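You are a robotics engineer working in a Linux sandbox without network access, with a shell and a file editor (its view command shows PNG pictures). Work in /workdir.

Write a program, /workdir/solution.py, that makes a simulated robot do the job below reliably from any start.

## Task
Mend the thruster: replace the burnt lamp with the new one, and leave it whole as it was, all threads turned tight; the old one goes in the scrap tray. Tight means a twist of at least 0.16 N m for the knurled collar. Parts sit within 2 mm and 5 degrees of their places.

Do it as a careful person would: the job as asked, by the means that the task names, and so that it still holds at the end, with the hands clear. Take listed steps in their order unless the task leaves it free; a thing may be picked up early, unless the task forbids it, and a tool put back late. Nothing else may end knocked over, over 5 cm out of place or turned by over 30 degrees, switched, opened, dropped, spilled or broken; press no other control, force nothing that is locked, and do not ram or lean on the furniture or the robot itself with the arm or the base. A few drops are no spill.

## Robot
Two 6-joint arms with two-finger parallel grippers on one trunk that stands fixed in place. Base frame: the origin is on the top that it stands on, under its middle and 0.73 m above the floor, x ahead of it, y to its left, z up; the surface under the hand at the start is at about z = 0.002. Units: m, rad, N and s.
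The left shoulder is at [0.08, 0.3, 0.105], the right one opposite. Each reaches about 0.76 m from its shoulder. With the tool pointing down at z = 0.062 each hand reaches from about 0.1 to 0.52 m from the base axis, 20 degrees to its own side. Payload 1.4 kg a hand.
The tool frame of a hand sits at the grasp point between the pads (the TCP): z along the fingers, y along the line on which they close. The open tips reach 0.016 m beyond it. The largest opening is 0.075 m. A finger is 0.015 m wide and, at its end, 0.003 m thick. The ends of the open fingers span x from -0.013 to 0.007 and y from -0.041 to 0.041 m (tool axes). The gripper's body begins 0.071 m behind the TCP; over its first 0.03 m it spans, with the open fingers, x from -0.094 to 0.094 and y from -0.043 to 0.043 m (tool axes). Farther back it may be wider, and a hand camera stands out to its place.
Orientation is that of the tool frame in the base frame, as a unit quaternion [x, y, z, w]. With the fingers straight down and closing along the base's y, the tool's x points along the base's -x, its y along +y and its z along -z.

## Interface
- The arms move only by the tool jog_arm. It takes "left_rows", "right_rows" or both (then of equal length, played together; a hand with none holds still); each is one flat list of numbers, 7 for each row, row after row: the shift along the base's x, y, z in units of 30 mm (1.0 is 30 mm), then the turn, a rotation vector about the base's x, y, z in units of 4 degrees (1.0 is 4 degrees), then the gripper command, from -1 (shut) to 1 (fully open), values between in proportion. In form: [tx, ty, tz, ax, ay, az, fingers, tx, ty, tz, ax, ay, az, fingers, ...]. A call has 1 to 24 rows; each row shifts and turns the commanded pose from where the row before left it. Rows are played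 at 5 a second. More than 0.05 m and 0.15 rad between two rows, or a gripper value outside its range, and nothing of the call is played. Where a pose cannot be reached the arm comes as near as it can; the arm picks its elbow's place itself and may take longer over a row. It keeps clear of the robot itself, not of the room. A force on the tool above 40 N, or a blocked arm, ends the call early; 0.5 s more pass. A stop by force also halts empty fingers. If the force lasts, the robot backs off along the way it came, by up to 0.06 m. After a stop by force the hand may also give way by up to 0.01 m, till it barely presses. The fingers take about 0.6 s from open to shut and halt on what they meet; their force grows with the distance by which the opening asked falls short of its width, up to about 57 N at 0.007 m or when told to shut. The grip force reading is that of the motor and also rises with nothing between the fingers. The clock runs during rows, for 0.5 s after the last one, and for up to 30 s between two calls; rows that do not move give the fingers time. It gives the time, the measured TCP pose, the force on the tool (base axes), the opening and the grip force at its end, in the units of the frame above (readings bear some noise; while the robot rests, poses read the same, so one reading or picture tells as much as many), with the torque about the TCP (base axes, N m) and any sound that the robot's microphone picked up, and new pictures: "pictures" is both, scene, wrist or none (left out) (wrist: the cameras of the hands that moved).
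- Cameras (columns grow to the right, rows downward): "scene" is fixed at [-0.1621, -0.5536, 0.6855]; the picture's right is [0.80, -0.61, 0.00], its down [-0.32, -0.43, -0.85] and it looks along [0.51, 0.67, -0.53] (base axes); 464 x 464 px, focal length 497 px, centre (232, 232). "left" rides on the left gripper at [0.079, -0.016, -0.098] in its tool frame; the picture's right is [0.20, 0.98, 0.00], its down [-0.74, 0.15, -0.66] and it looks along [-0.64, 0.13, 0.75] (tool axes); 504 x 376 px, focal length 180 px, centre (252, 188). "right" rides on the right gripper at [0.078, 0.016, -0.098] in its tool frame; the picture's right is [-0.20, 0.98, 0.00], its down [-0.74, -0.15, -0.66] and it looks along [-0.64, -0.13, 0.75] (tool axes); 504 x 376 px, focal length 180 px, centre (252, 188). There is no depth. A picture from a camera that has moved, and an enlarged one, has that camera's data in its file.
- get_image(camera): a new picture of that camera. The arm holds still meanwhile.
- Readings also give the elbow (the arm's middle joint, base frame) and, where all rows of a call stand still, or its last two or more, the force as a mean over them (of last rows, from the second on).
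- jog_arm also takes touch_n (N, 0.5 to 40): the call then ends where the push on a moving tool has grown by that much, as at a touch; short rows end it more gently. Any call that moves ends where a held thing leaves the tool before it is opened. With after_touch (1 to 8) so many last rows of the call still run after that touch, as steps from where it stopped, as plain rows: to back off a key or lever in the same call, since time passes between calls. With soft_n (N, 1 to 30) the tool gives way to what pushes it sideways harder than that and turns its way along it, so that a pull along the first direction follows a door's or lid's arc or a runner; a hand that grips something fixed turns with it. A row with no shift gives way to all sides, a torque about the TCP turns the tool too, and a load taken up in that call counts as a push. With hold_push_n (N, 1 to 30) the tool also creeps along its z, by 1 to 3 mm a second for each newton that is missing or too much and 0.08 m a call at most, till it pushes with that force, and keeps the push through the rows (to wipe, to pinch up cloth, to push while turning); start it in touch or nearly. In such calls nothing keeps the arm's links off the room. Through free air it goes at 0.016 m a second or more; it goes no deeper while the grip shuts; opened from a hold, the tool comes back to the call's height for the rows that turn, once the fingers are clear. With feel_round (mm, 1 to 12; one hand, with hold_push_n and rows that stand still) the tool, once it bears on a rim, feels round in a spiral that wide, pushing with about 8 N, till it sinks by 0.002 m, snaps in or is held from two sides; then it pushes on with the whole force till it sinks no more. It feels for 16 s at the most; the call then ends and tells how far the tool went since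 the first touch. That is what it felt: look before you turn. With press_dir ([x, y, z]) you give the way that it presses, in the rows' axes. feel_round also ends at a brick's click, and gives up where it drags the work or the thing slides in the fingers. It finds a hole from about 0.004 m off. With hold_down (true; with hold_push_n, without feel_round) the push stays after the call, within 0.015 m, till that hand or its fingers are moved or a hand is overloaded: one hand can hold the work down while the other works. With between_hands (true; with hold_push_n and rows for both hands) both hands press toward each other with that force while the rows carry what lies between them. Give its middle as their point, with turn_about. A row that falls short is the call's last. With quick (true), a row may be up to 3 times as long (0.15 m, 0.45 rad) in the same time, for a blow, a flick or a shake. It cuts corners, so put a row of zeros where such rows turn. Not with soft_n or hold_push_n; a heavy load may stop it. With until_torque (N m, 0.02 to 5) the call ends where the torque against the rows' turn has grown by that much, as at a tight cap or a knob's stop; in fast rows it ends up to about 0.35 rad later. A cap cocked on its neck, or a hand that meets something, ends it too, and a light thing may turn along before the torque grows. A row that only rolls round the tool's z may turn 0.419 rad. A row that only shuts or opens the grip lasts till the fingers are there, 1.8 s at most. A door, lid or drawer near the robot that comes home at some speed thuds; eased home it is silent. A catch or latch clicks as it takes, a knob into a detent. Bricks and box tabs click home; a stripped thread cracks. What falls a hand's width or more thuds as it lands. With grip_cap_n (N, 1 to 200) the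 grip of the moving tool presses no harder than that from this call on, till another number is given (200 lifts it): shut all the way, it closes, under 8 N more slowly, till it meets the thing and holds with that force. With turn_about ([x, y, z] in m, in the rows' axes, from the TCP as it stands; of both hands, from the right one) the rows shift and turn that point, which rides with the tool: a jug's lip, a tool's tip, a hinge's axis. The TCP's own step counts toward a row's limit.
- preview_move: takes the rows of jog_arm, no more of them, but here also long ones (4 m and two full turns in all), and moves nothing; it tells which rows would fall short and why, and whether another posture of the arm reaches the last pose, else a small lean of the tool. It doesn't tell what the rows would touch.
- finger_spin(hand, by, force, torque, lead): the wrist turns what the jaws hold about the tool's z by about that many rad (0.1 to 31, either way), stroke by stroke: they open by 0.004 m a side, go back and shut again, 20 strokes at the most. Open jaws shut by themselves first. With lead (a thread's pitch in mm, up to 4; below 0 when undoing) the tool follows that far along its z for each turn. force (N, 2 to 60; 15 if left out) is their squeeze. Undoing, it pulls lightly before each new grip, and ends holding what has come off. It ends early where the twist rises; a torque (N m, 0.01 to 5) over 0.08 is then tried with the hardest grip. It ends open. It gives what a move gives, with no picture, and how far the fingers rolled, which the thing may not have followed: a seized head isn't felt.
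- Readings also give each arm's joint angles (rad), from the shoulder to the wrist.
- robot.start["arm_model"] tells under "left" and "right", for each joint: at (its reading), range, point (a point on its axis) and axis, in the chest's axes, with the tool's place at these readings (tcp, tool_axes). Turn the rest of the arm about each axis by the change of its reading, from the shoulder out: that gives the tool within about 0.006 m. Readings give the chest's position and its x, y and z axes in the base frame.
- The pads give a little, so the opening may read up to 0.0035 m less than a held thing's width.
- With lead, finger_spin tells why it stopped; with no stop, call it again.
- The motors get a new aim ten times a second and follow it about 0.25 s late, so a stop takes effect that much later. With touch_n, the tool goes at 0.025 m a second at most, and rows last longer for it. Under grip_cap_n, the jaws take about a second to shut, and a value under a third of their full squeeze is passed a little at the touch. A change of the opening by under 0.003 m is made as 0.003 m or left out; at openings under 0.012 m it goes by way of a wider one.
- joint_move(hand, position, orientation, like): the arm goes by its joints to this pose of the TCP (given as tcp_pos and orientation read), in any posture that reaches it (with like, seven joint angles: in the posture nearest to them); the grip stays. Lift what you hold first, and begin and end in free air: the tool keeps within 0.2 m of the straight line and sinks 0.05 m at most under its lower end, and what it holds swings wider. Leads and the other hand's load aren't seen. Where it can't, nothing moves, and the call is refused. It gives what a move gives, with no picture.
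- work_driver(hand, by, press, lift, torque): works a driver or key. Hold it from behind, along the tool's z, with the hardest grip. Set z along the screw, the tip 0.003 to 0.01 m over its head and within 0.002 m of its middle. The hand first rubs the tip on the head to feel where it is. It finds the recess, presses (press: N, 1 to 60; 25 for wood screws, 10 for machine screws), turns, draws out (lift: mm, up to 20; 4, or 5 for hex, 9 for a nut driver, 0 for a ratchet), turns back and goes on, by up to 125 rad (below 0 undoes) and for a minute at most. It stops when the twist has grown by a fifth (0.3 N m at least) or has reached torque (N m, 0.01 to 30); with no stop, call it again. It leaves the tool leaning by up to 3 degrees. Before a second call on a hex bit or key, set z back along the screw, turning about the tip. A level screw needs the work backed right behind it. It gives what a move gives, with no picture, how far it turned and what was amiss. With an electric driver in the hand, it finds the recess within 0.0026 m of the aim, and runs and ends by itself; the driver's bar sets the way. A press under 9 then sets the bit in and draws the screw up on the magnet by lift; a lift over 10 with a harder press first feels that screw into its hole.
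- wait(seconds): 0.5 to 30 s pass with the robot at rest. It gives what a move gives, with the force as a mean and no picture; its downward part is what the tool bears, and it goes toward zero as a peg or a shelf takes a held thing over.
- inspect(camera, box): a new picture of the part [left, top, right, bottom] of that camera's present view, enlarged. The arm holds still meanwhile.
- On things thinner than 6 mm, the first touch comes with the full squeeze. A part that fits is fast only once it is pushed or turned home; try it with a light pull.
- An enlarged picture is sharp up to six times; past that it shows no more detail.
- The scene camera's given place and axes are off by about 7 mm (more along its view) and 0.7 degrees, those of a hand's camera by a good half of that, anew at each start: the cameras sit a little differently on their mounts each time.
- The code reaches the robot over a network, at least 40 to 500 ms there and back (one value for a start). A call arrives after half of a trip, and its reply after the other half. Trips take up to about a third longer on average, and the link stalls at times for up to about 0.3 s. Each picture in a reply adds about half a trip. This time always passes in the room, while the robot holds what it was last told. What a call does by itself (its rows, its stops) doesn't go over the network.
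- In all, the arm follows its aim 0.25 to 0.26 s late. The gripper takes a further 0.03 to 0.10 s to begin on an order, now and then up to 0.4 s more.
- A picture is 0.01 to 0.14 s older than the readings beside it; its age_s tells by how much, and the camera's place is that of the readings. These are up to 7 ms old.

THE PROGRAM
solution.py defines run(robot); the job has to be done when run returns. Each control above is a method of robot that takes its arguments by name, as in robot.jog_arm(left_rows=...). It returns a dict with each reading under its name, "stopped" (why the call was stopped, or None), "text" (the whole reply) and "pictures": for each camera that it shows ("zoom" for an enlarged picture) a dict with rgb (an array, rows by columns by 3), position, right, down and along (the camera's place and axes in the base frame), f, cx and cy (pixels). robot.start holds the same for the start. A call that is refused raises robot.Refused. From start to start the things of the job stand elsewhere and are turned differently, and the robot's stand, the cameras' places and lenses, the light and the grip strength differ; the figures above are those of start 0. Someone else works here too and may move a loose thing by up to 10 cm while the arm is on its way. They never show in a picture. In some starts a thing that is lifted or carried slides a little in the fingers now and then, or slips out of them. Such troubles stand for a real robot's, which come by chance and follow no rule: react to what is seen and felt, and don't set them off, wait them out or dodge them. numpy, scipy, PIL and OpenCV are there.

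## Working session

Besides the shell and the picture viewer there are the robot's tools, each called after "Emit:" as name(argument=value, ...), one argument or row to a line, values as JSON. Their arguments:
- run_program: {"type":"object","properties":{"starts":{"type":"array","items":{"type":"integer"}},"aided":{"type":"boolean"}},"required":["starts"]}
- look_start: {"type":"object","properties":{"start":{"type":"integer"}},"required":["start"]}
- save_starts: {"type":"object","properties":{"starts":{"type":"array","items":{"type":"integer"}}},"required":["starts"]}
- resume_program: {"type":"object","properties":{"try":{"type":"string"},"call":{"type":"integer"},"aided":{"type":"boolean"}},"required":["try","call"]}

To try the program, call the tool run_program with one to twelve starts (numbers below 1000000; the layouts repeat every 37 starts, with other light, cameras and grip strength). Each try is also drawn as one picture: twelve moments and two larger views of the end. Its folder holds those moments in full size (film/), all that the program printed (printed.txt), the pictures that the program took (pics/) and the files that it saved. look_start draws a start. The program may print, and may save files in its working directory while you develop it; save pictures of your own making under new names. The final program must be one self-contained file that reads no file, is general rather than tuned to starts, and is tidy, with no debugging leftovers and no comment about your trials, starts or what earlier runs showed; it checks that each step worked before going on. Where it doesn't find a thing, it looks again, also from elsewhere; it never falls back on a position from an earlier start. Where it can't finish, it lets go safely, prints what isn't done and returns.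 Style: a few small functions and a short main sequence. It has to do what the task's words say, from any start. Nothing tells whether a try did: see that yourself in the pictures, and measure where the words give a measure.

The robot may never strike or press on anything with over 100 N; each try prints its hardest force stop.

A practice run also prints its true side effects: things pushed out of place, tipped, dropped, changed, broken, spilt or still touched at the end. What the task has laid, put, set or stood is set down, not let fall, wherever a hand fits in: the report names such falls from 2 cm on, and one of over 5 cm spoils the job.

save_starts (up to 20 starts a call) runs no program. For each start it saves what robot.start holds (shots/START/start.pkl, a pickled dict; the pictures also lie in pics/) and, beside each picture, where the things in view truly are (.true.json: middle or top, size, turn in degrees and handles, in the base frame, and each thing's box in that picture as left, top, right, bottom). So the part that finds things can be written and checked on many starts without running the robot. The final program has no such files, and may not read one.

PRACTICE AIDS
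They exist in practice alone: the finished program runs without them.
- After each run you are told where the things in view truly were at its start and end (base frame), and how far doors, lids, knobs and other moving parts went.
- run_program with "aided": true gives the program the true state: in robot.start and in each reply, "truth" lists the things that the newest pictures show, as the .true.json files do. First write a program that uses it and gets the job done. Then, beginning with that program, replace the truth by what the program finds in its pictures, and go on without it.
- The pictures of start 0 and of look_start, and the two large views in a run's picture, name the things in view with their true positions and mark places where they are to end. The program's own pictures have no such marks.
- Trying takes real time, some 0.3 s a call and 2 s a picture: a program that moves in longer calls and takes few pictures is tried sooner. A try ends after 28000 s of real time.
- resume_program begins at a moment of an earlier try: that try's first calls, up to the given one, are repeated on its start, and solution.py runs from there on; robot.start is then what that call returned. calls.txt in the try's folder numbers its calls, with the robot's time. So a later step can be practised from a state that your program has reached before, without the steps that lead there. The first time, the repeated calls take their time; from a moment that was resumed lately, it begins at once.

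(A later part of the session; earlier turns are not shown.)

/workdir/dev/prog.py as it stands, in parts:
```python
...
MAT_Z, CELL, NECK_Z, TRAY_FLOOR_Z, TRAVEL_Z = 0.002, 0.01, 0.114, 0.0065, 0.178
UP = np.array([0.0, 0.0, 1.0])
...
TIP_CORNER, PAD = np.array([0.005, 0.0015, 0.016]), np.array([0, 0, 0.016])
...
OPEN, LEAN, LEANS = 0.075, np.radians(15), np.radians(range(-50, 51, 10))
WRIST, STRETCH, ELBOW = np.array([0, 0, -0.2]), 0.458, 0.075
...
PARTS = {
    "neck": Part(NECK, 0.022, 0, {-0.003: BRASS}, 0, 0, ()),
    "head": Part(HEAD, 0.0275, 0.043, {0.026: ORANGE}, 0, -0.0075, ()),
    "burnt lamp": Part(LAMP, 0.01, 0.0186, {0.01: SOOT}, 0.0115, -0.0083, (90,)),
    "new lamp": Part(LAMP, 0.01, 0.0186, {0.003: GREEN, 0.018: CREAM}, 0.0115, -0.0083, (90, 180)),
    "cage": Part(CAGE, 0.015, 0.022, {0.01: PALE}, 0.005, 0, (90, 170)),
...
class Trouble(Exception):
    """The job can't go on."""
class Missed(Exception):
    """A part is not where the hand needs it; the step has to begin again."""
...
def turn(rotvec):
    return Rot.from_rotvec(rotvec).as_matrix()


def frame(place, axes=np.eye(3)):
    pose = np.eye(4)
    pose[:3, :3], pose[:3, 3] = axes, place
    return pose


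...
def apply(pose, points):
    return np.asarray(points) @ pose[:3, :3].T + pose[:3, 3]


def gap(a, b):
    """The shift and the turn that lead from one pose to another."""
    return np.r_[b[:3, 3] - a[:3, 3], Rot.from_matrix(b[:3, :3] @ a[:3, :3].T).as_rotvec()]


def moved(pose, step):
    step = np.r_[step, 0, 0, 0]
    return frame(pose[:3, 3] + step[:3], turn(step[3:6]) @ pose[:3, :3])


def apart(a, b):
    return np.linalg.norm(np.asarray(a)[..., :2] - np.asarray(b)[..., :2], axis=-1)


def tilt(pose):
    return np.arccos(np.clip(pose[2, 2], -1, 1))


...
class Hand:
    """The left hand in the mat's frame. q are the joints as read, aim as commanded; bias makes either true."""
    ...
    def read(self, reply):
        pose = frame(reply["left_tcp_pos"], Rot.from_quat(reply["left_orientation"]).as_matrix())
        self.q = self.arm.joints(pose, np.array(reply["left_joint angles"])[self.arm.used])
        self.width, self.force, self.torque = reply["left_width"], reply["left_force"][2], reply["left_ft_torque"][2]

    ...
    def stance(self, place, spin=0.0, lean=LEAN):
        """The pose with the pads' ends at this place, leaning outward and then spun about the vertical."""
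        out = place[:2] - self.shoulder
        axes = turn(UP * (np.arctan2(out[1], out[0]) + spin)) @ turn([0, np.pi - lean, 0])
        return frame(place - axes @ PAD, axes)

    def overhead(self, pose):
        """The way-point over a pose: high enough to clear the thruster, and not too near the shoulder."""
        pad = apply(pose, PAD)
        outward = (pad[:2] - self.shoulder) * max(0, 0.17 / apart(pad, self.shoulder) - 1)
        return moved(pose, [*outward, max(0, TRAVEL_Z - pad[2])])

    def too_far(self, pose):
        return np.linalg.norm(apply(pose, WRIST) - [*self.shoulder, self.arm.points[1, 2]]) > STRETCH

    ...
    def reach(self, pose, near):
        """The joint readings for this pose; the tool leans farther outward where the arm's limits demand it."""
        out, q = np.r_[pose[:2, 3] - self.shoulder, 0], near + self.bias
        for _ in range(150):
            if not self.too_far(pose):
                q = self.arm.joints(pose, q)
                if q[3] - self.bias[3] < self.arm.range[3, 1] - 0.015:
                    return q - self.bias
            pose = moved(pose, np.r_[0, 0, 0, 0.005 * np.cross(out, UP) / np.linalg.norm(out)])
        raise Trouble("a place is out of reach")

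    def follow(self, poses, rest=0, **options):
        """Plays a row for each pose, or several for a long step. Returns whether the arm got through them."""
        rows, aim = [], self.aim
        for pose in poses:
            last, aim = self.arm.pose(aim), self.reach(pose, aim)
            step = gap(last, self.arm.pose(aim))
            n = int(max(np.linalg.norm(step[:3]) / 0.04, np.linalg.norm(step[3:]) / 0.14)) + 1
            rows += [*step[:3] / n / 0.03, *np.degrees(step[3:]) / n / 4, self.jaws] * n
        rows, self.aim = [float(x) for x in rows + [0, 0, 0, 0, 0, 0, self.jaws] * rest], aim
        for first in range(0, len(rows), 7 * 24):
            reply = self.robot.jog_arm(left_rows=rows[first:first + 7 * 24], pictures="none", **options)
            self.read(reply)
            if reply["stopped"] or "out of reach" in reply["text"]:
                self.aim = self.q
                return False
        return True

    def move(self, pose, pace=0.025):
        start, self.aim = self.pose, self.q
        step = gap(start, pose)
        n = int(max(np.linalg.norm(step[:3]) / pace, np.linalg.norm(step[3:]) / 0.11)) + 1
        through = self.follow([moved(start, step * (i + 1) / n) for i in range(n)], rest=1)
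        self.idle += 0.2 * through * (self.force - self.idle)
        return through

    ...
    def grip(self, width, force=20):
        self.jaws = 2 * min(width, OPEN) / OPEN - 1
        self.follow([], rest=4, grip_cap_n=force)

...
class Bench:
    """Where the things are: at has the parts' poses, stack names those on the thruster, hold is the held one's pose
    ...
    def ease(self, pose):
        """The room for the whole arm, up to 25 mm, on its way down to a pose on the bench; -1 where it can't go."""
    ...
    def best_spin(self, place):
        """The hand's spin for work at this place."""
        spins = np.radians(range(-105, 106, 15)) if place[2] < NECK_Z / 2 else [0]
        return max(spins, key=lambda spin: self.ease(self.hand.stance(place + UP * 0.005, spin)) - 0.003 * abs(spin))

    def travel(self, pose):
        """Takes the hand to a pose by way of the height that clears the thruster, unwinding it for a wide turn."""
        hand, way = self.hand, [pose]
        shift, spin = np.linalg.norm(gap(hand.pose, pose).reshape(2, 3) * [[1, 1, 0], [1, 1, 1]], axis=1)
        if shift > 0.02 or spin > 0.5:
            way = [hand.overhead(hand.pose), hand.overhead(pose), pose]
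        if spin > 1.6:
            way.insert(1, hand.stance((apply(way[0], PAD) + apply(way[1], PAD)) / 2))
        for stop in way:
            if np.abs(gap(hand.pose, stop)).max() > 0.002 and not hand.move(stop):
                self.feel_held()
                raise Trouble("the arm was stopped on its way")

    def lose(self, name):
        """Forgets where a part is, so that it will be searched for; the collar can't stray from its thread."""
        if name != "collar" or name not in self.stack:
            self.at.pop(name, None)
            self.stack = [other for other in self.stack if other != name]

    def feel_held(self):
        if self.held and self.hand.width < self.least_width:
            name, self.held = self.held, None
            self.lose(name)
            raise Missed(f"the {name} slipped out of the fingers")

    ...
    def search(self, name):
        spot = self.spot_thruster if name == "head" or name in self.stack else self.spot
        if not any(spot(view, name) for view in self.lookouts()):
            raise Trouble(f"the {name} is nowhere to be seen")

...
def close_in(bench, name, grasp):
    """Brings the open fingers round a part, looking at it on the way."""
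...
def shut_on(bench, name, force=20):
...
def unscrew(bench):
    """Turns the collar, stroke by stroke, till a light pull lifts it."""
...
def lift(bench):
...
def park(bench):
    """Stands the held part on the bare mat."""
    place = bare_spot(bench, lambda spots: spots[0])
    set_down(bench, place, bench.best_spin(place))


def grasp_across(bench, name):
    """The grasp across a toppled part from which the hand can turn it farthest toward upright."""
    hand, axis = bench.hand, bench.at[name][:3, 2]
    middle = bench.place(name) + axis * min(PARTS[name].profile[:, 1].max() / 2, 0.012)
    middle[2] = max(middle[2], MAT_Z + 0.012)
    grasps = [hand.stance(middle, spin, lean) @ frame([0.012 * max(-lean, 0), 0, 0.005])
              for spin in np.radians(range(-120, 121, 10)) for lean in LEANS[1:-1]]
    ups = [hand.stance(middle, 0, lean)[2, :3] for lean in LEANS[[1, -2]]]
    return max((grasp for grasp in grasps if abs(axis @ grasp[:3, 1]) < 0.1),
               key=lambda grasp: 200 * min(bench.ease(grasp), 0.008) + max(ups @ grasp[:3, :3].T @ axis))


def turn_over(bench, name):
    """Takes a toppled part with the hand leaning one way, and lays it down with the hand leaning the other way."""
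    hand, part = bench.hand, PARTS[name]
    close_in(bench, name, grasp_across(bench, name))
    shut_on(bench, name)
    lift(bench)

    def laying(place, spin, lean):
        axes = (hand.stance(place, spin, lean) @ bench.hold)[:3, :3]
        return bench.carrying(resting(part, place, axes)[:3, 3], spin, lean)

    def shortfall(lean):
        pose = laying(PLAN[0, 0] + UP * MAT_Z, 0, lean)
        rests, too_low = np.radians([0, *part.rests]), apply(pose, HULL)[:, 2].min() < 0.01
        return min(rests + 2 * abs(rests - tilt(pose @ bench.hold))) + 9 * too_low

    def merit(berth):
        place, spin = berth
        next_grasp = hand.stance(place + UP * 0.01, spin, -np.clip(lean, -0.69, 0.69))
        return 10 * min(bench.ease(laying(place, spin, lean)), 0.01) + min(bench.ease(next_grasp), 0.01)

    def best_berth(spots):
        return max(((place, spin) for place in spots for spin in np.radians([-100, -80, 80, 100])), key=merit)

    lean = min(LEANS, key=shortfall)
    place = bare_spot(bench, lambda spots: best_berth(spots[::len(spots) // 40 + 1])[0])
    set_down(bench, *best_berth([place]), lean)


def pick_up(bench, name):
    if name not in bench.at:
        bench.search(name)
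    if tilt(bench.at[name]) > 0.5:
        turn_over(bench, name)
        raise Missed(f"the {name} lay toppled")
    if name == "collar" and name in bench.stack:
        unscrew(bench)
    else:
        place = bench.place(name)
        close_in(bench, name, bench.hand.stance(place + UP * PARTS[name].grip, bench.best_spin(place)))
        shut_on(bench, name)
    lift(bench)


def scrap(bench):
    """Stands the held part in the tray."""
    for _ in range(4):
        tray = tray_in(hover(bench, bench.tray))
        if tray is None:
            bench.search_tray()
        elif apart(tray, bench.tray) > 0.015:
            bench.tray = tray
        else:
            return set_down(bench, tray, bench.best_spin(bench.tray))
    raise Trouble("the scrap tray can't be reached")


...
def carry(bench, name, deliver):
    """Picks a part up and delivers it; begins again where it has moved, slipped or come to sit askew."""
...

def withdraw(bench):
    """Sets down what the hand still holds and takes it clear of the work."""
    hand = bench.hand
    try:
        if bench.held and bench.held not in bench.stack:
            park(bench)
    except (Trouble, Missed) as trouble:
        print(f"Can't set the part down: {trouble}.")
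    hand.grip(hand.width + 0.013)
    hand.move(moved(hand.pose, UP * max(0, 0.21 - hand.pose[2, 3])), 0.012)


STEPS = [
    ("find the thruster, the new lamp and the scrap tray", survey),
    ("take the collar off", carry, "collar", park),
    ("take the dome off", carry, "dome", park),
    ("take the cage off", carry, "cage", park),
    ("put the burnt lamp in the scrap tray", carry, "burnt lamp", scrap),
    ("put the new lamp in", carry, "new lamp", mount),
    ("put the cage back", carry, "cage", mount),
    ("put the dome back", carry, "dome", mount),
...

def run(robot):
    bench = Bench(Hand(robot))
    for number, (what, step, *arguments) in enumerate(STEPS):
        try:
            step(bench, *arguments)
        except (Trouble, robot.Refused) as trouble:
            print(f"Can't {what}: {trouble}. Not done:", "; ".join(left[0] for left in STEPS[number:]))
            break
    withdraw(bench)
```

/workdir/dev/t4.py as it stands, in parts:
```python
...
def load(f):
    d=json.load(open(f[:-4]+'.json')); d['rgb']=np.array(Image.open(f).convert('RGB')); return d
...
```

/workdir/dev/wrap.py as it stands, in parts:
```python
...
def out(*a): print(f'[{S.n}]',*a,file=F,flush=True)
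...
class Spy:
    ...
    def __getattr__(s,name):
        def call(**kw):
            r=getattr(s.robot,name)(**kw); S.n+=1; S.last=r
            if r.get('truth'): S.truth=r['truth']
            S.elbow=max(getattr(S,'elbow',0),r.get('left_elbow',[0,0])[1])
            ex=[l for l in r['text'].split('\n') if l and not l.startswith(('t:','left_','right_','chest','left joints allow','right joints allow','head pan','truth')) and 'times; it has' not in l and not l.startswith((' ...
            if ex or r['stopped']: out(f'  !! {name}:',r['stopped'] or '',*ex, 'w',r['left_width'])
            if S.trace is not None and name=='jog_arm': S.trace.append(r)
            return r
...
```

```bash
cd /workdir; python3 - <<'E'
s=open('dev/prog.py').read()
def rep(a,b):
    global s
    assert s.count(a)==1,(s.count(a),a)
    s=s.replace(a,b)
def between(a,b,new):
    global s
    i=s.index(a); j=s.index(b,i) if b else len(s); s=s[:i]+new+s[j:]
between('    def follow(self, poses','    def move(self, pose','''    def rows(self, poses, fine=True):
        """A row for each pose, or several for a long step if they are to be fine, and the aim at their end."""
        rows, aim = [], self.aim
        for pose in poses:
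            last, aim = self.arm.pose(aim), self.reach(pose, aim)
            step = gap(last, self.arm.pose(aim))
            n = fine * int(max(np.linalg.norm(step[:3]) / 0.04, np.linalg.norm(step[3:]) / 0.14)) + 1
            rows += [*step[:3] / n / 0.03, *np.degrees(step[3:]) / n / 4, self.jaws] * n
        return [float(x) for x in rows], aim

    def can_follow(self, poses):
        return "fall short" not in self.robot.preview_move(left_rows=self.rows(poses, fine=False)[0])["text"]

    def follow(self, poses, rest=0, **options):
        """Goes through the poses and rests for some rows. Returns whether the arm got through."""
        rows, self.aim = self.rows(poses)
        rows += [0.0, 0.0, 0.0, 0.0, 0.0, 0.0, float(self.jaws)] * rest
        for first in range(0, len(rows), 7 * 24):
            reply = self.robot.jog_arm(left_rows=rows[first:first + 7 * 24], pictures="none", **options)
            self.read(reply)
            if reply["stopped"] or "out of reach" in reply["text"]:
                self.aim = self.q
                return False
        return True

''')
rep('''    def too_far(self, pose):''','''    def route(self, pose):
        """The stops on the way to a pose: over the thruster if it is far, unwinding the hand if it is a wide turn."""
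        shift, spin = np.linalg.norm(gap(self.pose, pose).reshape(2, 3) * [[1, 1, 0], [1, 1, 1]], axis=1)
        stops = [self.overhead(self.pose), self.overhead(pose)] if shift > 0.02 or spin > 0.5 else []
        if spin > 1.6:
            stops.insert(1, self.stance((apply(stops[0], PAD) + apply(stops[1], PAD)) / 2))
        return stops + [pose]

    def too_far(self, pose):''')
between('    def travel(self, pose)','    def lose(self','''    def travel(self, pose):
        for stop in self.hand.route(pose):
            if np.abs(gap(self.hand.pose, stop)).max() > 0.002 and not self.hand.move(stop):
                self.feel_held()
                raise Trouble("the arm was stopped on its way")

    def can_get_to(self, pose):
        """Asks the robot whether the arm stays clear of its own body on the way down to a pose."""
        return self.hand.can_follow(self.hand.route(moved(pose, UP * 0.04)) + [moved(pose, -UP * 0.003)])

''')
between('def grasp_across(bench','def turn_over','''def grasp_across(bench, name):
    """The grasp across a part, however it lies, from which the hand can turn it farthest toward upright."""
    hand, axis = bench.hand, bench.at[name][:3, 2]
    middle = bench.place(name) + axis * min(PARTS[name].profile[:, 1].max() / 2, 0.012)
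    middle[2] = max(middle[2], MAT_Z + 0.012)
    grasps = [hand.stance(middle, spin, lean) @ frame([0.012 * max(-lean, 0), 0, 0.005])
              for spin in np.radians(range(-120, 121, 10)) for lean in LEANS[1:-1]]
    ups = [hand.stance(middle, 0, lean)[2, :3] for lean in LEANS[1:-1]]
    merit = lambda grasp: 200 * min(bench.ease(grasp), 0.008) + max(ups @ grasp[:3, :3].T @ axis) + 0.01 * tilt(grasp)
    for grasp in sorted((grasp for grasp in grasps if abs(axis @ grasp[:3, 1]) < 0.1), key=merit, reverse=True):
        if bench.ease(grasp) > -0.02 and bench.can_get_to(grasp):
            return grasp
    raise Trouble(f"the hand can't get at the {name}")


''')
rep('''def turn_over(bench, name):
    """Takes a toppled part with the hand leaning one way, and lays it down with the hand leaning the other way."""''','''def shift(bench, name):
    """Takes a part that lies awkwardly to a free spot, and lays it down as near upright as the hand's lean allows."""''')
between('def pick_up(bench','def scrap(bench','''def pick_up(bench, name):
    if name not in bench.at:
        bench.search(name)
    place = bench.place(name)
    grasp = bench.hand.stance(place + UP * PARTS[name].grip, bench.best_spin(place))
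    if name not in bench.stack and (tilt(bench.at[name]) > 0.5 or not bench.can_get_to(grasp)):
        shift(bench, name)
        raise Missed(f"the {name} lay awkwardly")
    if name == "collar" and name in bench.stack:
        unscrew(bench)
    else:
        close_in(bench, name, grasp)
        shut_on(bench, name)
    lift(bench)


''')
between('def withdraw(bench','STEPS = [','''def withdraw(bench):
    """Sets down what the hand still carries and takes it clear of the work."""
    hand = bench.hand
    if bench.held and bench.held not in bench.stack:
        park(bench)
    hand.grip(hand.width + 0.013)
    hand.move(moved(hand.pose, UP * 0.03), 0.012)
    hand.move(hand.overhead(hand.pose), 0.012)


def attempt(bench, what, step, *arguments):
    try:
        step(bench, *arguments)
    except (Trouble, Missed, bench.hand.robot.Refused) as trouble:
        print(f"Can't {what}: {trouble}.")
        return False
    return True


''')
between('def run(robot)',None,'''def run(robot):
    bench = Bench(Hand(robot))
    for number, step in enumerate(STEPS):
        if not attempt(bench, *step):
            print("Not done:", "; ".join(left[0] for left in STEPS[number:]))
            break
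    attempt(bench, "take the hand clear", withdraw)
''')
open('dev/prog.py','w').write(s)
w=open('dev/wrap.py').read()
w=w.replace("""            r=getattr(s.robot,name)(**kw); S.n+=1; S.last=r
""","""            r=getattr(s.robot,name)(**kw); S.n+=1; S.last=r
            if name=='preview_move':
                if 'fall short' in r['text']: out('  !! preview',r['text'][:150])
                return r
""")
open('dev/wrap.py','w').write(w)
E
awk 'length>120' dev/prog.py; grep -n "turn_over\|shift" dev/prog.py dev/wrap.py; grep -c . runs/036_start30/calls.txt; tail -3 runs/036_start30/calls.txt | cut -c1-200; grep -h "Once more" runs/0*/printed.txt | sort | uniq -c
cat > solution.py <<'E'
import sys; sys.path.insert(0,'/workdir/dev')
import wrap
def run(robot): wrap.run(robot,resume=('032_start30',5))
E
```

```text
dev/prog.py:99:    """The shift and the turn that lead from one pose to another."""
dev/prog.py:326:    shifts = np.dstack(np.meshgrid(ticks, ticks, 0))
dev/prog.py:328:    strength = edges(view, pace, view.pixel(apply(guess, points)[:, None] + shifts.reshape(-1, 3)), normals)
dev/prog.py:330:    return [(moved(guess, top[:3]), top[3]) for top in peaks(match, np.dstack([shifts, match]), 5, 0.7 * match.max())]
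dev/prog.py:445:        shift, spin = np.linalg.norm(gap(self.pose, pose).reshape(2, 3) * [[1, 1, 0], [1, 1, 1]], axis=1)
dev/prog.py:446:        stops = [self.overhead(self.pose), self.overhead(pose)] if shift > 0.02 or spin > 0.5 else []
dev/prog.py:918:def shift(bench, name):
dev/prog.py:953:        shift(bench, name)
337
335 530.7 s preview_move
336 531.7 s preview_move
337 532.5 s preview_move
      3 Once more: the cage has moved.
      6 Once more: the cage lay toppled.
      2 Once more: the cage slipped out of the fingers.
      1 Once more: the collar has moved.
      1 Once more: the dome has moved.
      3 Once more: the dome is not on its seat.
      1 Once more: the fingers haven't shut on the cage.
     12 Once more: the fingers haven't shut on the new lamp.
      3 Once more: the new lamp has moved.
      2 Once more: the new lamp lay toppled.
      1 Once more: the new lamp sat askew in the fingers.
```

```bash
cd /workdir; python3 - <<'E'
s=open('dev/prog.py').read()
def rep(a,b):
    global s
    assert s.count(a)==1,(s.count(a),a)
    s=s.replace(a,b)
rep('def shift(bench, name):','def relocate(bench, name):')
rep('        shift(bench, name)\n','        relocate(bench, name)\n')
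rep('''    def can_follow(self, poses):
        return "fall short" not in self.robot.preview_move(left_rows=self.rows(poses, fine=False)[0])["text"]
''','''    def meets_body(self, pose):
        """Asks the robot whether the arm would meet its own body on the way down to a pose."""
        rows, _ = self.rows(self.route(moved(pose, UP * 0.04)) + [moved(pose, -UP * 0.003)], fine=False)
        return "robot's body" in self.robot.preview_move(left_rows=rows)["text"]
''')
i=s.index('    def can_get_to'); j=s.index('    def lose(self'); s=s[:i]+s[j:]
rep('bench.can_get_to(grasp):\n            return','not hand.meets_body(grasp):\n            return')
rep('or not bench.can_get_to(grasp))','or bench.hand.meets_body(grasp))')
open('dev/prog.py','w').write(s)
E
awk 'length>120' dev/prog.py; python3 -c "import sys; sys.path.insert(0,'dev'); import wrap"
```

```text
(no output)
```

Emit:
resume_program(
  try="032_start30",
  call=298,
  aided=true,
)

```text
start 30: the program ran to its end; ended at 518 s after 4 calls; force stops 0; side effects: none; picture: runs/037_start30/film.png
truly, at the start (base frame, m): thruster body middle [0.339, 0.162, 0.058], turned -45.0 degrees; lamp middle [0.149, 0.247, 0.012], turned -7.0 degrees; thruster dome middle [0.339, 0.162, 0.132], turned -45.0 degrees; knurled collar middle [0.339, 0.162, 0.114], turned -45.0 degrees; scrap top [0.199, 0.12, 0.006], turned -3.0 degrees; landing leg middle [0.341, -0.213, 0.044], turned 180.0 degrees; landing leg middle [0.341, -0.169, 0.044], turned -180.0 degrees; leaflet middle [0.549, 0.23, 0.133], turned -90.0 degrees; leaflet middle [0.544, -0.392, 0.133], turned -90.0 degrees; moon base middle [0.27, -0.362, 0.037], turned -90.0 degrees; landing leg middle [0.341, -0.125, 0.044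], turned -180.0 degrees; scrap tray middle [0.199, 0.12, 0.013], turned -3.0 degrees; white fuel tank middle [0.18, -0.087, 0.024], turned -90.0 degrees
truly, at the end (base frame, m): thruster body middle [0.336, 0.162, 0.058], turned -42.0 degrees; lamp middle [0.149, 0.247, 0.012], turned -7.0 degrees; vane cage middle [0.34, 0.373, 0.013], turned -1.0 degrees; thruster dome middle [0.279, 0.283, 0.02], turned -23.0 degrees; knurled collar middle [0.37, 0.283, 0.01], turned 30.0 degrees; burnt lamp middle [0.201, 0.117, 0.016], turned -66.0 degrees; scrap top [0.199, 0.12, 0.006], turned -3.0 degrees; landing leg middle [0.341, -0.213, 0.044], turned 180.0 degrees; landing leg middle [0.341, -0.169, 0.044], turned -180.0 degrees; leaflet middle [0.544, -0.392, 0.133], turned -90.0 degrees; moon base middle [0.27, -0.362, 0.037], turned -90.0 degrees; scrap tray middle [0.199, 0.12, 0.013], turned -3.0 degrees; landing leg middle [0.341, -0.125, 0.044], turned -180.0 degrees; white fuel tank middle [0.24, -0.212, 0.024], turned -90.0 degrees; landing leg middle [0.341, -0.081, 0.044], turned -180.0 degrees; orange fuel tank middle [0.24, -0.152, 0.024], turned -90.0 degrees
Can't put the new lamp in: a place is out of reach.
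Not done: put the new lamp in; put the cage back; put the dome back; screw the collar tight
```

```bash
cd /workdir; cut -c1-250 runs/037_start30/trace.txt | head -20; cat > dev/t26.py <<'E'
import sys,pickle,numpy as np
sys.path.insert(0,'/workdir/dev')
import prog as P
from prog import UP
np.set_printoptions(precision=3,suppress=True,linewidth=200)
d=pickle.load(open('runs/032_start30/states.pkl','rb'))[5]
h=P.Hand.__new__(P.Hand); h.__dict__.update(d['hand']); b=P.Bench(h); b.__dict__.update(d['bench'])
print(h.arm.range, h.arm.home, h.q)
p=b.place('new lamp')+UP*.01
for l in (40,15,0,-20,-40):
  for s in (-90,-80,0,80,90):
    T=h.stance(p,*np.radians([s,l])); o=[]
    for X in (h.overhead(T),T):
        try: q=h.reach(X,h.arm.home); o.append((q,np.degrees(np.linalg.norm(P.gap(X,h.arm.pose(q+h.bias))[3:])).round()))
        except P.Trouble: o.append('X')
    print(l,s,*o)
E
python3 dev/t26.py
```

```text
[298] STEP 5 put the new lamp in real 0s thruster body[0.336, 0.162, 0.058]y-42t0
[298]    spin -90 at [159.5 244.9   2. ] ease 8.9
[299]   !! preview left hand would fall short: row 4 (row 4: the arm would meet the robot's body; short by 0.034 m and 0.0 rad; no clear posture reaches the last pose fr
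[302] END real 3s elbow 0.3269 corner [[ 72. -58.]
 [496. 478.]] thruster body[0.336, 0.162, 0.058]y-42t0 lamp[0.149, 0.247, 0.012]y-7t0 thruster dome[0.279, 0.283, 0.02]y-23t0 knurled collar[0.37, 0.283, 0.01]y30t0 burnt lamp[0.201, 0.117, 0.016]y-66t0 scrap tray[0.199, 0.12, 0.013]y-3t0
[[-2.583  3.019]
 [-1.536  2.059]
 [ 0.035  3.054]
 [-1.536  1.536]
 [ 0.035  3.107]
 [-2.059  2.059]] [0.006 0.451 1.335 1.39  1.566 0.007] [ 0.888 -0.19   2.184  0.939  1.595  0.036]
40 -90 X (array([-0.13 , -0.269,  2.548,  1.364,  1.047, -2.302]), np.float64(0.0))
40 -80 X (array([-0.188, -0.352,  2.593,  1.336,  0.999, -2.177]), np.float64(0.0))
40 0 (array([ 0.502, -0.854,  2.15 ,  1.19 ,  1.592,  0.031]), np.float64(0.0)) (array([ 0.501, -1.49 ,  2.846,  1.129,  1.592,  0.031]), np.float64(0.0))
40 80 X (array([ 1.193, -0.353,  2.593,  1.337,  2.185,  2.24 ]), np.float64(0.0))
40 90 X (array([ 1.135, -0.269,  2.548,  1.365,  2.137,  2.366]), np.float64(0.0))
15 -90 (array([ 0.474, -0.592,  1.973,  1.52 ,  1.33 , -1.569]), np.float64(17.0)) (array([ 0.462, -0.613,  2.614,  1.193,  1.331, -1.581]), np.float64(0.0))
15 -80 (array([ 0.474, -0.552,  1.946,  1.521,  1.333, -1.387]), np.float64(13.0)) (array([ 0.462, -0.636,  2.623,  1.161,  1.333, -1.4  ]), np.float64(0.0))
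15 0 (array([ 0.502, -0.419,  1.864,  1.477,  1.592,  0.031]), np.float64(0.0)) (array([ 0.502, -0.748,  2.669,  1.001,  1.592,  0.031]), np.float64(0.0))
15 80 (array([ 0.53 , -0.557,  1.949,  1.518,  1.852,  1.45 ]), np.float64(13.0)) (array([ 0.543, -0.636,  2.623,  1.161,  1.852,  1.464]), np.float64(0.0))
15 90 (array([ 0.531, -0.592,  1.973,  1.52 ,  1.855,  1.632]), np.float64(17.0)) (array([ 0.543, -0.613,  2.615,  1.194,  1.854,  1.645]), np.float64(0.0))
0 -90 (array([ 0.831, -0.53 ,  1.959,  1.518,  1.672, -1.22 ]), np.float64(14.0)) (array([ 0.871, -0.568,  2.617,  1.134,  1.592, -1.17 ]), np.float64(0.0))
0 -80 (array([ 0.805, -0.491,  1.931,  1.519,  1.662, -1.07 ]), np.float64(13.0)) (array([ 0.845, -0.531,  2.602,  1.113,  1.592, -1.022]), np.float64(0.0))
0 0 (array([ 0.502, -0.345,  1.815,  1.518,  1.592,  0.031]), np.float64(11.0)) (array([ 0.502, -0.387,  2.528,  1.043,  1.592,  0.031]), np.float64(0.0))
0 80 (array([ 0.199, -0.491,  1.931,  1.519,  1.523,  1.132]), np.float64(13.0)) (array([ 0.159, -0.532,  2.602,  1.114,  1.592,  1.085]), np.float64(0.0))
0 90 (array([ 0.173, -0.531,  1.96 ,  1.518,  1.512,  1.282]), np.float64(14.0)) (array([ 0.133, -0.568,  2.618,  1.135,  1.592,  1.233]), np.float64(0.0))
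-20 -90 (array([ 1.242, -0.467,  2.056,  1.52 ,  2.122, -0.744]), np.float64(24.0)) (array([ 1.241, -0.265,  2.573,  1.116,  1.848, -0.77 ]), np.float64(0.0))
-20 -80 (array([ 1.176, -0.428,  2.01 ,  1.519,  2.085, -0.634]), np.float64(25.0)) (array([ 1.161, -0.199,  2.528,  1.118,  1.824, -0.675]), np.float64(0.0))
-20 0 (array([ 0.502, -0.31 ,  1.797,  1.521,  1.592,  0.031]), np.float64(30.0)) (array([0.502, 0.034, 2.328, 1.171, 1.592, 0.031]), np.float64(0.0))
-20 80 (array([-0.172, -0.429,  2.011,  1.519,  1.1  ,  0.696]), np.float64(25.0)) (array([-0.157, -0.199,  2.528,  1.118,  1.36 ,  0.738]), np.float64(0.0))
-20 90 (array([-0.238, -0.468,  2.056,  1.52 ,  1.063,  0.806]), np.float64(24.0)) (array([-0.237, -0.265,  2.573,  1.116,  1.337,  0.832]), np.float64(0.0))
-40 -90 X (array([ 1.426,  0.14 ,  2.48 ,  1.153,  1.99 , -0.493]), np.float64(0.0))
-40 -80 X (array([ 1.317,  0.197,  2.414,  1.184,  1.953, -0.435]), np.float64(0.0))
-40 0 X (array([0.502, 0.41 , 2.133, 1.339, 1.592, 0.031]), np.float64(0.0))
-40 80 X (array([-0.313,  0.197,  2.415,  1.184,  1.232,  0.497]), np.float64(0.0))
-40 90 X (array([-0.423,  0.14 ,  2.481,  1.153,  1.195,  0.555]), np.float64(0.0))
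```

```bash
cd /workdir; python3 - <<'E'
s=open('dev/prog.py').read()
def rep(a,b):
    global s
    assert s.count(a)==1,(s.count(a),a)
    s=s.replace(a,b)
rep('''        out, q = np.r_[pose[:2, 3] - self.shoulder, 0], near + self.bias
        for _ in range(150):
''','''        q = near + self.bias
        for _ in range(300):
''')
rep('''                    return q - self.bias
''','''                    return q - self.bias
            out = np.r_[apply(pose, WRIST)[:2] - self.shoulder, 0]
''')
open('dev/prog.py','w').write(s)
E
python3 dev/t26.py | sed 's/array//g; s/np.float64//g'
```

```text
[[-2.583  3.019]
 [-1.536  2.059]
 [ 0.035  3.054]
 [-1.536  1.536]
 [ 0.035  3.107]
 [-2.059  2.059]] [0.006 0.451 1.335 1.39  1.566 0.007] [ 0.888 -0.19   2.184  0.939  1.595  0.036]
40 -90 (([ 0.237, -0.665,  2.045,  1.52 ,  1.145, -1.889]), (32.0)) (([-0.13 , -0.269,  2.548,  1.364,  1.047, -2.302]), (0.0))
40 -80 (([ 0.189, -0.648,  2.036,  1.518,  1.09 , -1.738]), (25.0)) (([-0.188, -0.352,  2.593,  1.336,  0.999, -2.177]), (0.0))
40 0 (([ 0.502, -0.854,  2.15 ,  1.19 ,  1.592,  0.031]), (0.0)) (([ 0.501, -1.49 ,  2.846,  1.129,  1.592,  0.031]), (0.0))
40 80 (([ 0.816, -0.649,  2.036,  1.519,  2.095,  1.802]), (25.0)) (([ 1.193, -0.353,  2.593,  1.337,  2.185,  2.24 ]), (0.0))
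40 90 (([ 0.768, -0.665,  2.045,  1.521,  2.04 ,  1.952]), (32.0)) (([ 1.135, -0.269,  2.548,  1.365,  2.137,  2.366]), (0.0))
15 -90 (([ 0.581, -0.57 ,  1.961,  1.521,  1.436, -1.473]), (16.0)) (([ 0.462, -0.613,  2.614,  1.193,  1.331, -1.581]), (0.0))
15 -80 (([ 0.559, -0.536,  1.937,  1.521,  1.42 , -1.314]), (13.0)) (([ 0.462, -0.636,  2.623,  1.161,  1.333, -1.4  ]), (0.0))
15 0 (([ 0.502, -0.419,  1.864,  1.477,  1.592,  0.031]), (0.0)) (([ 0.502, -0.748,  2.669,  1.001,  1.592,  0.031]), (0.0))
15 80 (([ 0.445, -0.536,  1.937,  1.521,  1.765,  1.377]), (13.0)) (([ 0.543, -0.636,  2.623,  1.161,  1.852,  1.464]), (0.0))
15 90 (([ 0.421, -0.575,  1.964,  1.518,  1.746,  1.534]), (16.0)) (([ 0.543, -0.613,  2.615,  1.194,  1.854,  1.645]), (0.0))
0 -90 (([ 0.831, -0.53 ,  1.959,  1.518,  1.672, -1.22 ]), (14.0)) (([ 0.871, -0.568,  2.617,  1.134,  1.592, -1.17 ]), (0.0))
0 -80 (([ 0.805, -0.491,  1.931,  1.519,  1.662, -1.07 ]), (13.0)) (([ 0.845, -0.531,  2.602,  1.113,  1.592, -1.022]), (0.0))
0 0 (([ 0.502, -0.345,  1.815,  1.518,  1.592,  0.031]), (11.0)) (([ 0.502, -0.387,  2.528,  1.043,  1.592,  0.031]), (0.0))
0 80 (([ 0.199, -0.491,  1.931,  1.519,  1.523,  1.132]), (13.0)) (([ 0.159, -0.532,  2.602,  1.114,  1.592,  1.085]), (0.0))
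0 90 (([ 0.173, -0.531,  1.96 ,  1.518,  1.512,  1.282]), (14.0)) (([ 0.133, -0.568,  2.618,  1.135,  1.592,  1.233]), (0.0))
-20 -90 (([ 1.098, -0.482,  1.999,  1.519,  1.945, -0.913]), (20.0)) (([ 1.241, -0.265,  2.573,  1.116,  1.848, -0.77 ]), (0.0))
-20 -80 (([ 1.042, -0.442,  1.962,  1.519,  1.915, -0.791]), (22.0)) (([ 1.161, -0.199,  2.528,  1.118,  1.824, -0.675]), (0.0))
-20 0 (([ 0.502, -0.31 ,  1.797,  1.521,  1.592,  0.031]), (30.0)) (([0.502, 0.034, 2.328, 1.171, 1.592, 0.031]), (0.0))
-20 80 (([-0.039, -0.442,  1.962,  1.519,  1.27 ,  0.853]), (22.0)) (([-0.157, -0.199,  2.528,  1.118,  1.36 ,  0.738]), (0.0))
-20 90 (([-0.094, -0.482,  2.   ,  1.519,  1.24 ,  0.975]), (20.0)) (([-0.237, -0.265,  2.573,  1.116,  1.337,  0.832]), (0.0))
-40 -90 (([ 1.245, -0.431,  2.041,  1.52 ,  2.118, -0.655]), (33.0)) (([ 1.426,  0.14 ,  2.48 ,  1.153,  1.99 , -0.493]), (0.0))
-40 -80 (([ 1.166, -0.393,  1.99 ,  1.519,  2.067, -0.563]), (36.0)) (([ 1.317,  0.197,  2.414,  1.184,  1.953, -0.435]), (0.0))
-40 0 (([ 0.502, -0.279,  1.788,  1.518,  1.592,  0.031]), (49.0)) (([0.502, 0.41 , 2.133, 1.339, 1.592, 0.031]), (0.0))
-40 80 (([-0.162, -0.393,  1.991,  1.519,  1.118,  0.626]), (36.0)) (([-0.313,  0.197,  2.415,  1.184,  1.232,  0.497]), (0.0))
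-40 90 (([-0.242, -0.431,  2.041,  1.52 ,  1.067,  0.717]), (33.0)) (([-0.423,  0.14 ,  2.481,  1.153,  1.195,  0.555]), (0.0))
```

Emit:
resume_program(
  try="032_start30",
  call=298,
  aided=true,
)

```text
start 30: the program ran to its end; ended at 1799 s after 618 calls; force stops 0; side effects: none; picture: runs/038_start30/film.png
truly, at the start (base frame, m): thruster body middle [0.339, 0.162, 0.058], turned -45.0 degrees; lamp middle [0.149, 0.247, 0.012], turned -7.0 degrees; thruster dome middle [0.339, 0.162, 0.132], turned -45.0 degrees; knurled collar middle [0.339, 0.162, 0.114], turned -45.0 degrees; scrap top [0.199, 0.12, 0.006], turned -3.0 degrees; landing leg middle [0.341, -0.213, 0.044], turned 180.0 degrees; landing leg middle [0.341, -0.169, 0.044], turned -180.0 degrees; leaflet middle [0.549, 0.23, 0.133], turned -90.0 degrees; leaflet middle [0.544, -0.392, 0.133], turned -90.0 degrees; moon base middle [0.27, -0.362, 0.037], turned -90.0 degrees; landing leg middle [0.341, -0.125, 0.044], turned -180.0 degrees; scrap tray middle [0.199, 0.12, 0.013], turned -3.0 degrees; white fuel tank middle [0.18, -0.087, 0.024], turned -90.0 degrees
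truly, at the end (base frame, m): thruster body middle [0.336, 0.162, 0.058], turned -42.0 degrees; lamp middle [0.149, 0.247, 0.012], turned -7.0 degrees; vane cage middle [0.34, 0.373, 0.013], turned -1.0 degrees; thruster dome middle [0.279, 0.283, 0.02], turned -23.0 degrees; knurled collar middle [0.37, 0.283, 0.01], turned 30.0 degrees; burnt lamp middle [0.201, 0.117, 0.016], turned -66.0 degrees; scrap top [0.199, 0.12, 0.006], turned -3.0 degrees; landing leg middle [0.341, -0.213, 0.044], turned 180.0 degrees; landing leg middle [0.341, -0.169, 0.044], turned -180.0 degrees; leaflet middle [0.544, -0.392, 0.133], turned -90.0 degrees; moon base middle [0.27, -0.362, 0.037], turned -90.0 degrees; landing leg middle [0.341, -0.125, 0.044], turned -180.0 degrees; white fuel tank middle [0.24, -0.212, 0.024], turned -90.0 degrees; scrap tray middle [0.199, 0.12, 0.013], turned -3.0 degrees; landing leg middle [0.341, -0.081, 0.044], turned -180.0 degrees; orange fuel tank middle [0.24, -0.152, 0.024], turned -90.0 degrees
Once more: the fingers haven't shut on the new lamp.
Once more: the fingers haven't shut on the new lamp.
Once more: the fingers haven't shut on the new lamp.
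Once more: the fingers haven't shut on the new lamp.
Once more: the fingers haven't shut on the new lamp.
Once more: the fingers haven't shut on the new lamp.
Once more: the fingers haven't shut on the new lamp.
Once more: the fingers haven't shut on the new lamp.
Once more: the fingers haven't shut on the new lamp.
Once more: the fingers haven't shut on the new lamp.
Once more: the fingers haven't shut on the new lamp.
Once more: the fingers haven't shut on the new lamp.
Can't put the new lamp in: the new lamp keeps getting away.
Not done: put the new lamp in; put the cage back; put the dome back; screw the collar tight
```

```bash
cd /workdir; cut -c1-260 runs/038_start30/trace.txt | head -50
```

```text
[298] STEP 5 put the new lamp in real 0s thruster body[0.336, 0.162, 0.058]y-42t0
[298]    spin -90 at [159.5 244.9   2. ] ease 8.9
[299]   !! preview left hand would fall short: row 4 (row 4: the arm would meet the robot's body; short by 0.034 m and 0.0 rad; no clear posture reaches the last pose fr
[300]   !! preview left hand would fall short: row 4 (row 4: the arm would meet the robot's body; short by 0.029 m and 0.0 rad; no clear posture reaches the last pose fr
[301]   !! preview left hand would fall short: row 5 (row 5: the arm would meet the robot's body; short by 0.03 m and 0.0 rad; no clear posture reaches the last pose fro
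[302]   !! preview left hand would fall short: row 4 (row 4: the arm would meet the robot's body; short by 0.037 m and 0.0 rad; no clear posture reaches the last pose fr
[303]   !! preview left hand would fall short: row 5 (row 5: the arm would meet the robot's body; short by 0.036 m and 0.0 rad; no clear posture reaches the last pose fr
[304]   !! preview left hand would fall short: row 4 (row 4: the arm would meet the robot's body; short by 0.011 m and 0.0 rad; no clear posture reaches the last pose fr
[305]    grasp across [159.4 244.8  25.2] z [-0.1 -0.1 -1. ] ease 8.9 lamp[0.149, 0.247, 0.012]y-7t0 burnt lamp[0.201, 0.117, 0.016]y-66t0
[311]    look True [ 3.  -4.3  3.1] [-0.8 -0.8  0.5] bias [ 1.5 -0.8 -0.5 -2.1 -2.1 -0.1]
[312]    fit new lamp [159.7 244.8   1.3] d[ 0.2 -0.1 -0.7] tilt1@77 sc0.67 
[313]   !! jog_arm:  left hand out of reach, approached as far as the arm can: row 1 (row 1: the arm would meet the robot's body; short by 0.009 m and 0.0 rad) w 0.038
[315]    fit new lamp [159.7 244.8   1.2] d[-0.   0.  -0.1] tilt1@76 sc0.70 
[316]   !! jog_arm:  left hand out of reach, approached as far as the arm can: row 1 (row 1: the arm would meet the robot's body; short by 0.009 m and 0.0 rad) w 0.038
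[318]    fit new lamp [159.7 244.8   1.2] d[0.  0.  0.1] tilt1@79 sc0.67 
[319]   !! jog_arm:  left hand out of reach, approached as far as the arm can: row 1 (row 1: the arm would meet the robot's body; short by 0.034 m and 0.017 rad) w 0.038
[320]   !! jog_arm:  left hand out of reach, approached as far as the arm can: row 1 (row 1: the arm would meet the robot's body; short by 0.034 m and 0.017 rad) w 0.038
[321]   !! jog_arm:  left hand out of reach, approached as far as the arm can: row 1 (row 1: the arm would meet the robot's body; short by 0.035 m and 0.017 rad) w 0.038
[322]   !! jog_arm:  left hand out of reach, approached as far as the arm can: row 1 (row 1: the arm would meet the robot's body; short by 0.034 m and 0.017 rad) w 0.038
[323]   !! jog_arm:  left hand out of reach, approached as far as the arm can: row 1 (row 1: the arm would meet the robot's body; short by 0.035 m and 0.017 rad) w 0.038
[324]   !! jog_arm:  left hand out of reach, approached as far as the arm can: row 1 (row 1: the arm would meet the robot's body; short by 0.035 m and 0.017 rad) w 0.038
[325]   !! jog_arm:  left hand out of reach, approached as far as the arm can: row 1 (row 1: the arm would meet the robot's body; short by 0.035 m and 0.017 rad) w 0.038
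[326]   !! jog_arm:  left hand out of reach, approached as far as the arm can: row 1 (row 1: the arm would meet the robot's body; short by 0.035 m and 0.017 rad) w 0.038
[327]   !! jog_arm:  left hand out of reach, approached as far as the arm can: row 1 (row 1: the arm would meet the robot's body; short by 0.035 m and 0.017 rad) w 0.038
[328]   !! jog_arm:  left hand out of reach, approached as far as the arm can: row 1 (row 1: the arm would meet the robot's body; short by 0.035 m and 0.017 rad) w 0.038
[328]    settle 10 [ 1.3 -5.6 42.9] (0.3,-6.3,43.5|-1) (0.3,-6.3,43.5|-0) (0.3,-6.2,43.5|-0) (0.3,-6.2,43.5|-1) (0.3,-6.2,43.5|0) (0.3,-6.2,43.5|0) (0.3,-6.2,43.4|1) (0.2,-6.2,43.4|0) (0.2,-6.2,43.4|0) (0.2,-6.2,43.4|0) [ 1.   0.2 -0.8]
[334]    look True [-0.5  6.1 -1.9] [0.3 0.6 0.3] bias [ 0.2 -0.8 -0.1 -2.  -2.  -1.4]
[335]    fit new lamp [226.4  86.6   6.5] d[8.4 0.6 0. ]  sc0.10 
[335]    fit new lamp [208.9  87.7  18.4] x26 tilt88@-2 sc0.18 
[336]    fit new lamp [248.9  82.1   2. ] d[ 2.9 12.1  0. ]  sc0.19 
[336]    fit new lamp [245.3  92.1  12.9] x26 tilt90@-70 sc0.26 
[340]    fit new lamp [170.  149.7   6.5] d[-12.    5.7   0. ]  sc0.15 
[340]    fit new lamp [170.2 149.7  22.9] x26 tilt179@-97 sc0.27 
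[341]    fit new lamp [216.3  81.9   2. ] d[12.3  3.9  0. ]  sc0.12 
[341]    fit new lamp [204.2  86.3   3.1] x26 tilt90@-45 sc0.18 
[345]    fit new lamp [170.7 149.4   2. ] d[-5.3 -0.6  0. ]  sc0.23 
[345]    fit new lamp [170.6 149.6  20.7] x26 tilt179@-132 sc0.30 
[355]    fit new lamp [159.6 244.8   2. ] d[-0.4  2.8  0. ]  sc0.76 
[355]    spin -90 at [159.6 244.8   2. ] ease 9.0
[356]   !! preview left hand would fall short: row 5 (row 5: the arm would meet the robot's body; short by 0.012 m and 0.0 rad; no clear posture reaches the last pose fr
[357]    grasp across [159.6 244.8  25. ] z [-0. -0. -1.] ease 9.0 lamp[0.149, 0.247, 0.012]y-7t0 burnt lamp[0.201, 0.117, 0.016]y-66t0
[363]    fit new lamp [159.4 244.2   2.4] d[-0.2 -0.6  0.4] tilt0@-67 sc0.69 
[364]   !! jog_arm:  left hand out of reach, approached as far as the arm can: row 1 (row 1: the arm would meet the robot's body; short by 0.006 m and 0.0 rad) w 0.038
[366]    fit new lamp [159.4 244.1   2.1] d[ 0.  -0.  -0.3] tilt0@-92 sc0.71 
[367]   !! jog_arm:  left hand out of reach, approached as far as the arm can: row 1 (row 1: the arm would meet the robot's body; short by 0.008 m and 0.0 rad) w 0.038
[369]    fit new lamp [159.3 244.1   2.3] d[-0.1 -0.   0.2] tilt0@-67 sc0.74 
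[370]   !! jog_arm:  left hand out of reach, approached as far as the arm can: row 1 (row 1: the arm would meet the robot's body; short by 0.029 m and 0.017 rad) w 0.038
[371]   !! jog_arm:  left hand out of reach, approached as far as the arm can: row 1 (row 1: the arm would meet the robot's body; short by 0.03 m and 0.017 rad) w 0.038
[372]   !! jog_arm:  left hand out of reach, approached as far as the arm can: row 1 (row 1: the arm would meet the robot's body; short by 0.03 m and 0.017 rad) w 0.038
[373]   !! jog_arm:  left hand out of reach, approached as far as the arm can: row 1 (row 1: the arm would meet the robot's body; short by 0.03 m and 0.017 rad) w 0.038
```

```bash
cd /workdir; python3 - <<'E'
s=open('dev/prog.py').read()
def rep(a,b):
    global s
    assert s.count(a)==1,(s.count(a),a)
    s=s.replace(a,b)
rep('''        """Asks the robot whether the arm would meet its own body on the way down to a pose."""
        rows, _ = self.rows(self.route(moved(pose, UP * 0.04)) + [moved(pose, -UP * 0.003)], fine=False)
''','''        """Asks the robot whether the arm would come within a centimetre of its own body on the way down to a pose."""
        pose = moved(pose, [*0.01 * (self.shoulder - pose[:2, 3]) / apart(self.shoulder, pose[:2, 3]), -0.003])
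        rows, _ = self.rows(self.route(moved(pose, UP * 0.04)) + [pose], fine=False)
''')
open('dev/prog.py','w').write(s)
E
awk 'length>120' dev/prog.py
cat > solution.py <<'E'
import sys; sys.path.insert(0,'/workdir/dev')
import wrap, prog
def once(b):
    try: prog.pick_up(b,'new lamp')
    except prog.Missed as m: wrap.out('MISSED',m)
    if b.place('new lamp')[0]>0.2: prog.carry(b,'new lamp',prog.mount)
def run(robot): wrap.run(robot,resume=('032_start30',5),then=once)
E
```

```text
(no output)
```

Emit:
resume_program(
  try="032_start30",
  call=298,
  aided=true,
)

```text
start 30: the program crashed; ended at 604 s after 54 calls; force stops 0; side effects: ep lamp is still touched; ep body is still touched; picture: runs/039_start30/film.png
truly, at the start (base frame, m): thruster body middle [0.339, 0.162, 0.058], turned -45.0 degrees; lamp middle [0.149, 0.247, 0.012], turned -7.0 degrees; thruster dome middle [0.339, 0.162, 0.132], turned -45.0 degrees; knurled collar middle [0.339, 0.162, 0.114], turned -45.0 degrees; scrap top [0.199, 0.12, 0.006], turned -3.0 degrees; landing leg middle [0.341, -0.213, 0.044], turned 180.0 degrees; landing leg middle [0.341, -0.169, 0.044], turned -180.0 degrees; leaflet middle [0.549, 0.23, 0.133], turned -90.0 degrees; leaflet middle [0.544, -0.392, 0.133], turned -90.0 degrees; moon base middle [0.27, -0.362, 0.037], turned -90.0 degrees; landing leg middle [0.341, -0.125, 0.044], turned -180.0 degrees; scrap tray middle [0.199, 0.12, 0.013], turned -3.0 degrees; white fuel tank middle [0.18, -0.087, 0.024], turned -90.0 degrees
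truly, at the end (base frame, m): thruster body middle [0.336, 0.162, 0.058], turned -42.0 degrees; lamp middle [0.403, 0.209, 0.041], turned -163.0 degrees; vane cage middle [0.34, 0.373, 0.013], turned -1.0 degrees; thruster dome middle [0.279, 0.283, 0.02], turned -23.0 degrees; knurled collar middle [0.37, 0.283, 0.01], turned 30.0 degrees; burnt lamp middle [0.201, 0.117, 0.016], turned -66.0 degrees; scrap top [0.199, 0.12, 0.006], turned -3.0 degrees; landing leg middle [0.341, -0.213, 0.044], turned 180.0 degrees; leaflet middle [0.549, 0.23, 0.133], turned -90.0 degrees; landing leg middle [0.341, -0.169, 0.044], turned -180.0 degrees; leaflet middle [0.544, -0.392, 0.133], turned -90.0 degrees; moon base middle [0.27, -0.362, 0.037], turned -90.0 degrees; landing leg middle [0.341, -0.125, 0.044], turned -180.0 degrees; scrap tray middle [0.199, 0.12, 0.013], turned -3.0 degrees; white fuel tank middle [0.18, -0.087, 0.024], turned -90.0 degrees
Traceback (most recent call last):
  File "solution.py", line 7, in run
    def run(robot): wrap.run(robot,resume=('032_start30',5),then=once)
                    ~~~~~~~~^^^^^^^^^^^^^^^^^^^^^^^^^^^^^^^^^^^^^^^^^^
  File "/workdir/dev/wrap.py", line 125, in run
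    if then: then(S.bench)
             ~~~~^^^^^^^^^
  File "solution.py", line 4, in once
    try: prog.pick_up(b,'new lamp')
         ~~~~~~~~~~~~^^^^^^^^^^^^^^
  File "/workdir/dev/prog.py", line 953, in pick_up
    relocate(bench, name)
    ~~~~~~~~^^^^^^^^^^^^^
  File "/workdir/dev/prog.py", line 944, in relocate
    set_down(bench, *best_berth([place]), lean)
    ~~~~~~~~^^^^^^^^^^^^^^^^^^^^^^^^^^^^^^^^^^^
  File "/workdir/dev/wrap.py", line 29, in <lambda>
    orig=getattr(owner,name); setattr(owner,name,lambda *a,**k:f(orig,*a,**k))
                                                               ~^^^^^^^^^^^^^
  File "/workdir/dev/wrap.py", line 45, in _
    out('   set_down',mm(place),round(np.degrees(spin)),lean and round(np.degrees(lean))); return o(b,place,spin,lean)
                                                                                                  ~^^^^^^^^^^^^^^^^^^^
  File "/workdir/dev/prog.py", line 876, in set_down
    raise Trouble(f"something is in the way of the {name}")
prog.Trouble: something is in the way of the new lamp
```

```bash
cd /workdir; grep -c preview runs/039_start30/trace.txt; grep -v '!! preview' runs/039_start30/trace.txt | cut -c1-260 | head -50
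```

```text
15
[298]    spin -90 at [159.5 244.9   2. ] ease 8.9
[314]    grasp across [159.8 245.5  27.8] z [-0.3 -0.6 -0.8] ease 9.3 lamp[0.149, 0.247, 0.012]y-7t0 burnt lamp[0.201, 0.117, 0.016]y-66t0
[320]    look True [ 5.  -2.3  2.6] [-0.7 -1.7  1. ] bias [ 0.5 -1.5 -0.2 -2.2 -2.8 -1.4]
[321]    fit new lamp [158.4 244.6   0.4] d[-1.1 -0.3 -1.6] tilt3@-13 sc0.70 
[324]    fit new lamp [158.6 244.7   0.5] d[0.2 0.1 0.1] tilt2@-21 sc0.56 
[327]    fit new lamp [158.5 244.4  -0.7] d[-0.1 -0.3 -1.2] tilt2@-23 sc0.57 
[330]   shut_on new lamp w0.0191 T0.35 lamp[0.148, 0.248, 0.012]y-7t0 burnt lamp[0.201, 0.117, 0.016]y-66t0
[339]    steer 9 left -0.8 (-0.8,-0.6,-32.1|-1) (-0.2,0.4,-27.4|0) (-0.3,-0.2,-22.3|0) (-0.1,0.2,-17.4|-1) (0.1,0.2,-12.7|-0) (0.1,-0.3,-7.5|-1) (0.4,0.3,-4.3|-0) (-0.1,-0.3,-2.2|-1) (0.6,-0.1,0.8|1)
[340]    fit new lamp [157.9 245.8  34.9] d[-1.2  1.3 -0.1] tilt4@-39 sc0.65 hold[-16.3   2.2  20.3][40.4 -3.6]
[340]    spin -45 at [410. 210.   2.] ease 6.6
[345]    look True [ 1.7  9.2 -8.2] [1.1 1.  0.2] bias [-0.5 -0.6  0.2 -2.4 -2.3 -2.3]
[345]    set_down [410. 210.   2.] -80 -40
[350]    fit new lamp [414.1 206.   28.3] d[-0.1 -0.7 -0.1] tilt5@165 sc0.66 hold[-16.7   2.3  20.2][41.5 -4.1]
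[352]    steer 2 left 27.4 (3.7,-4.1,27.3|3) (3.9,-4.3,27.4|5)
```

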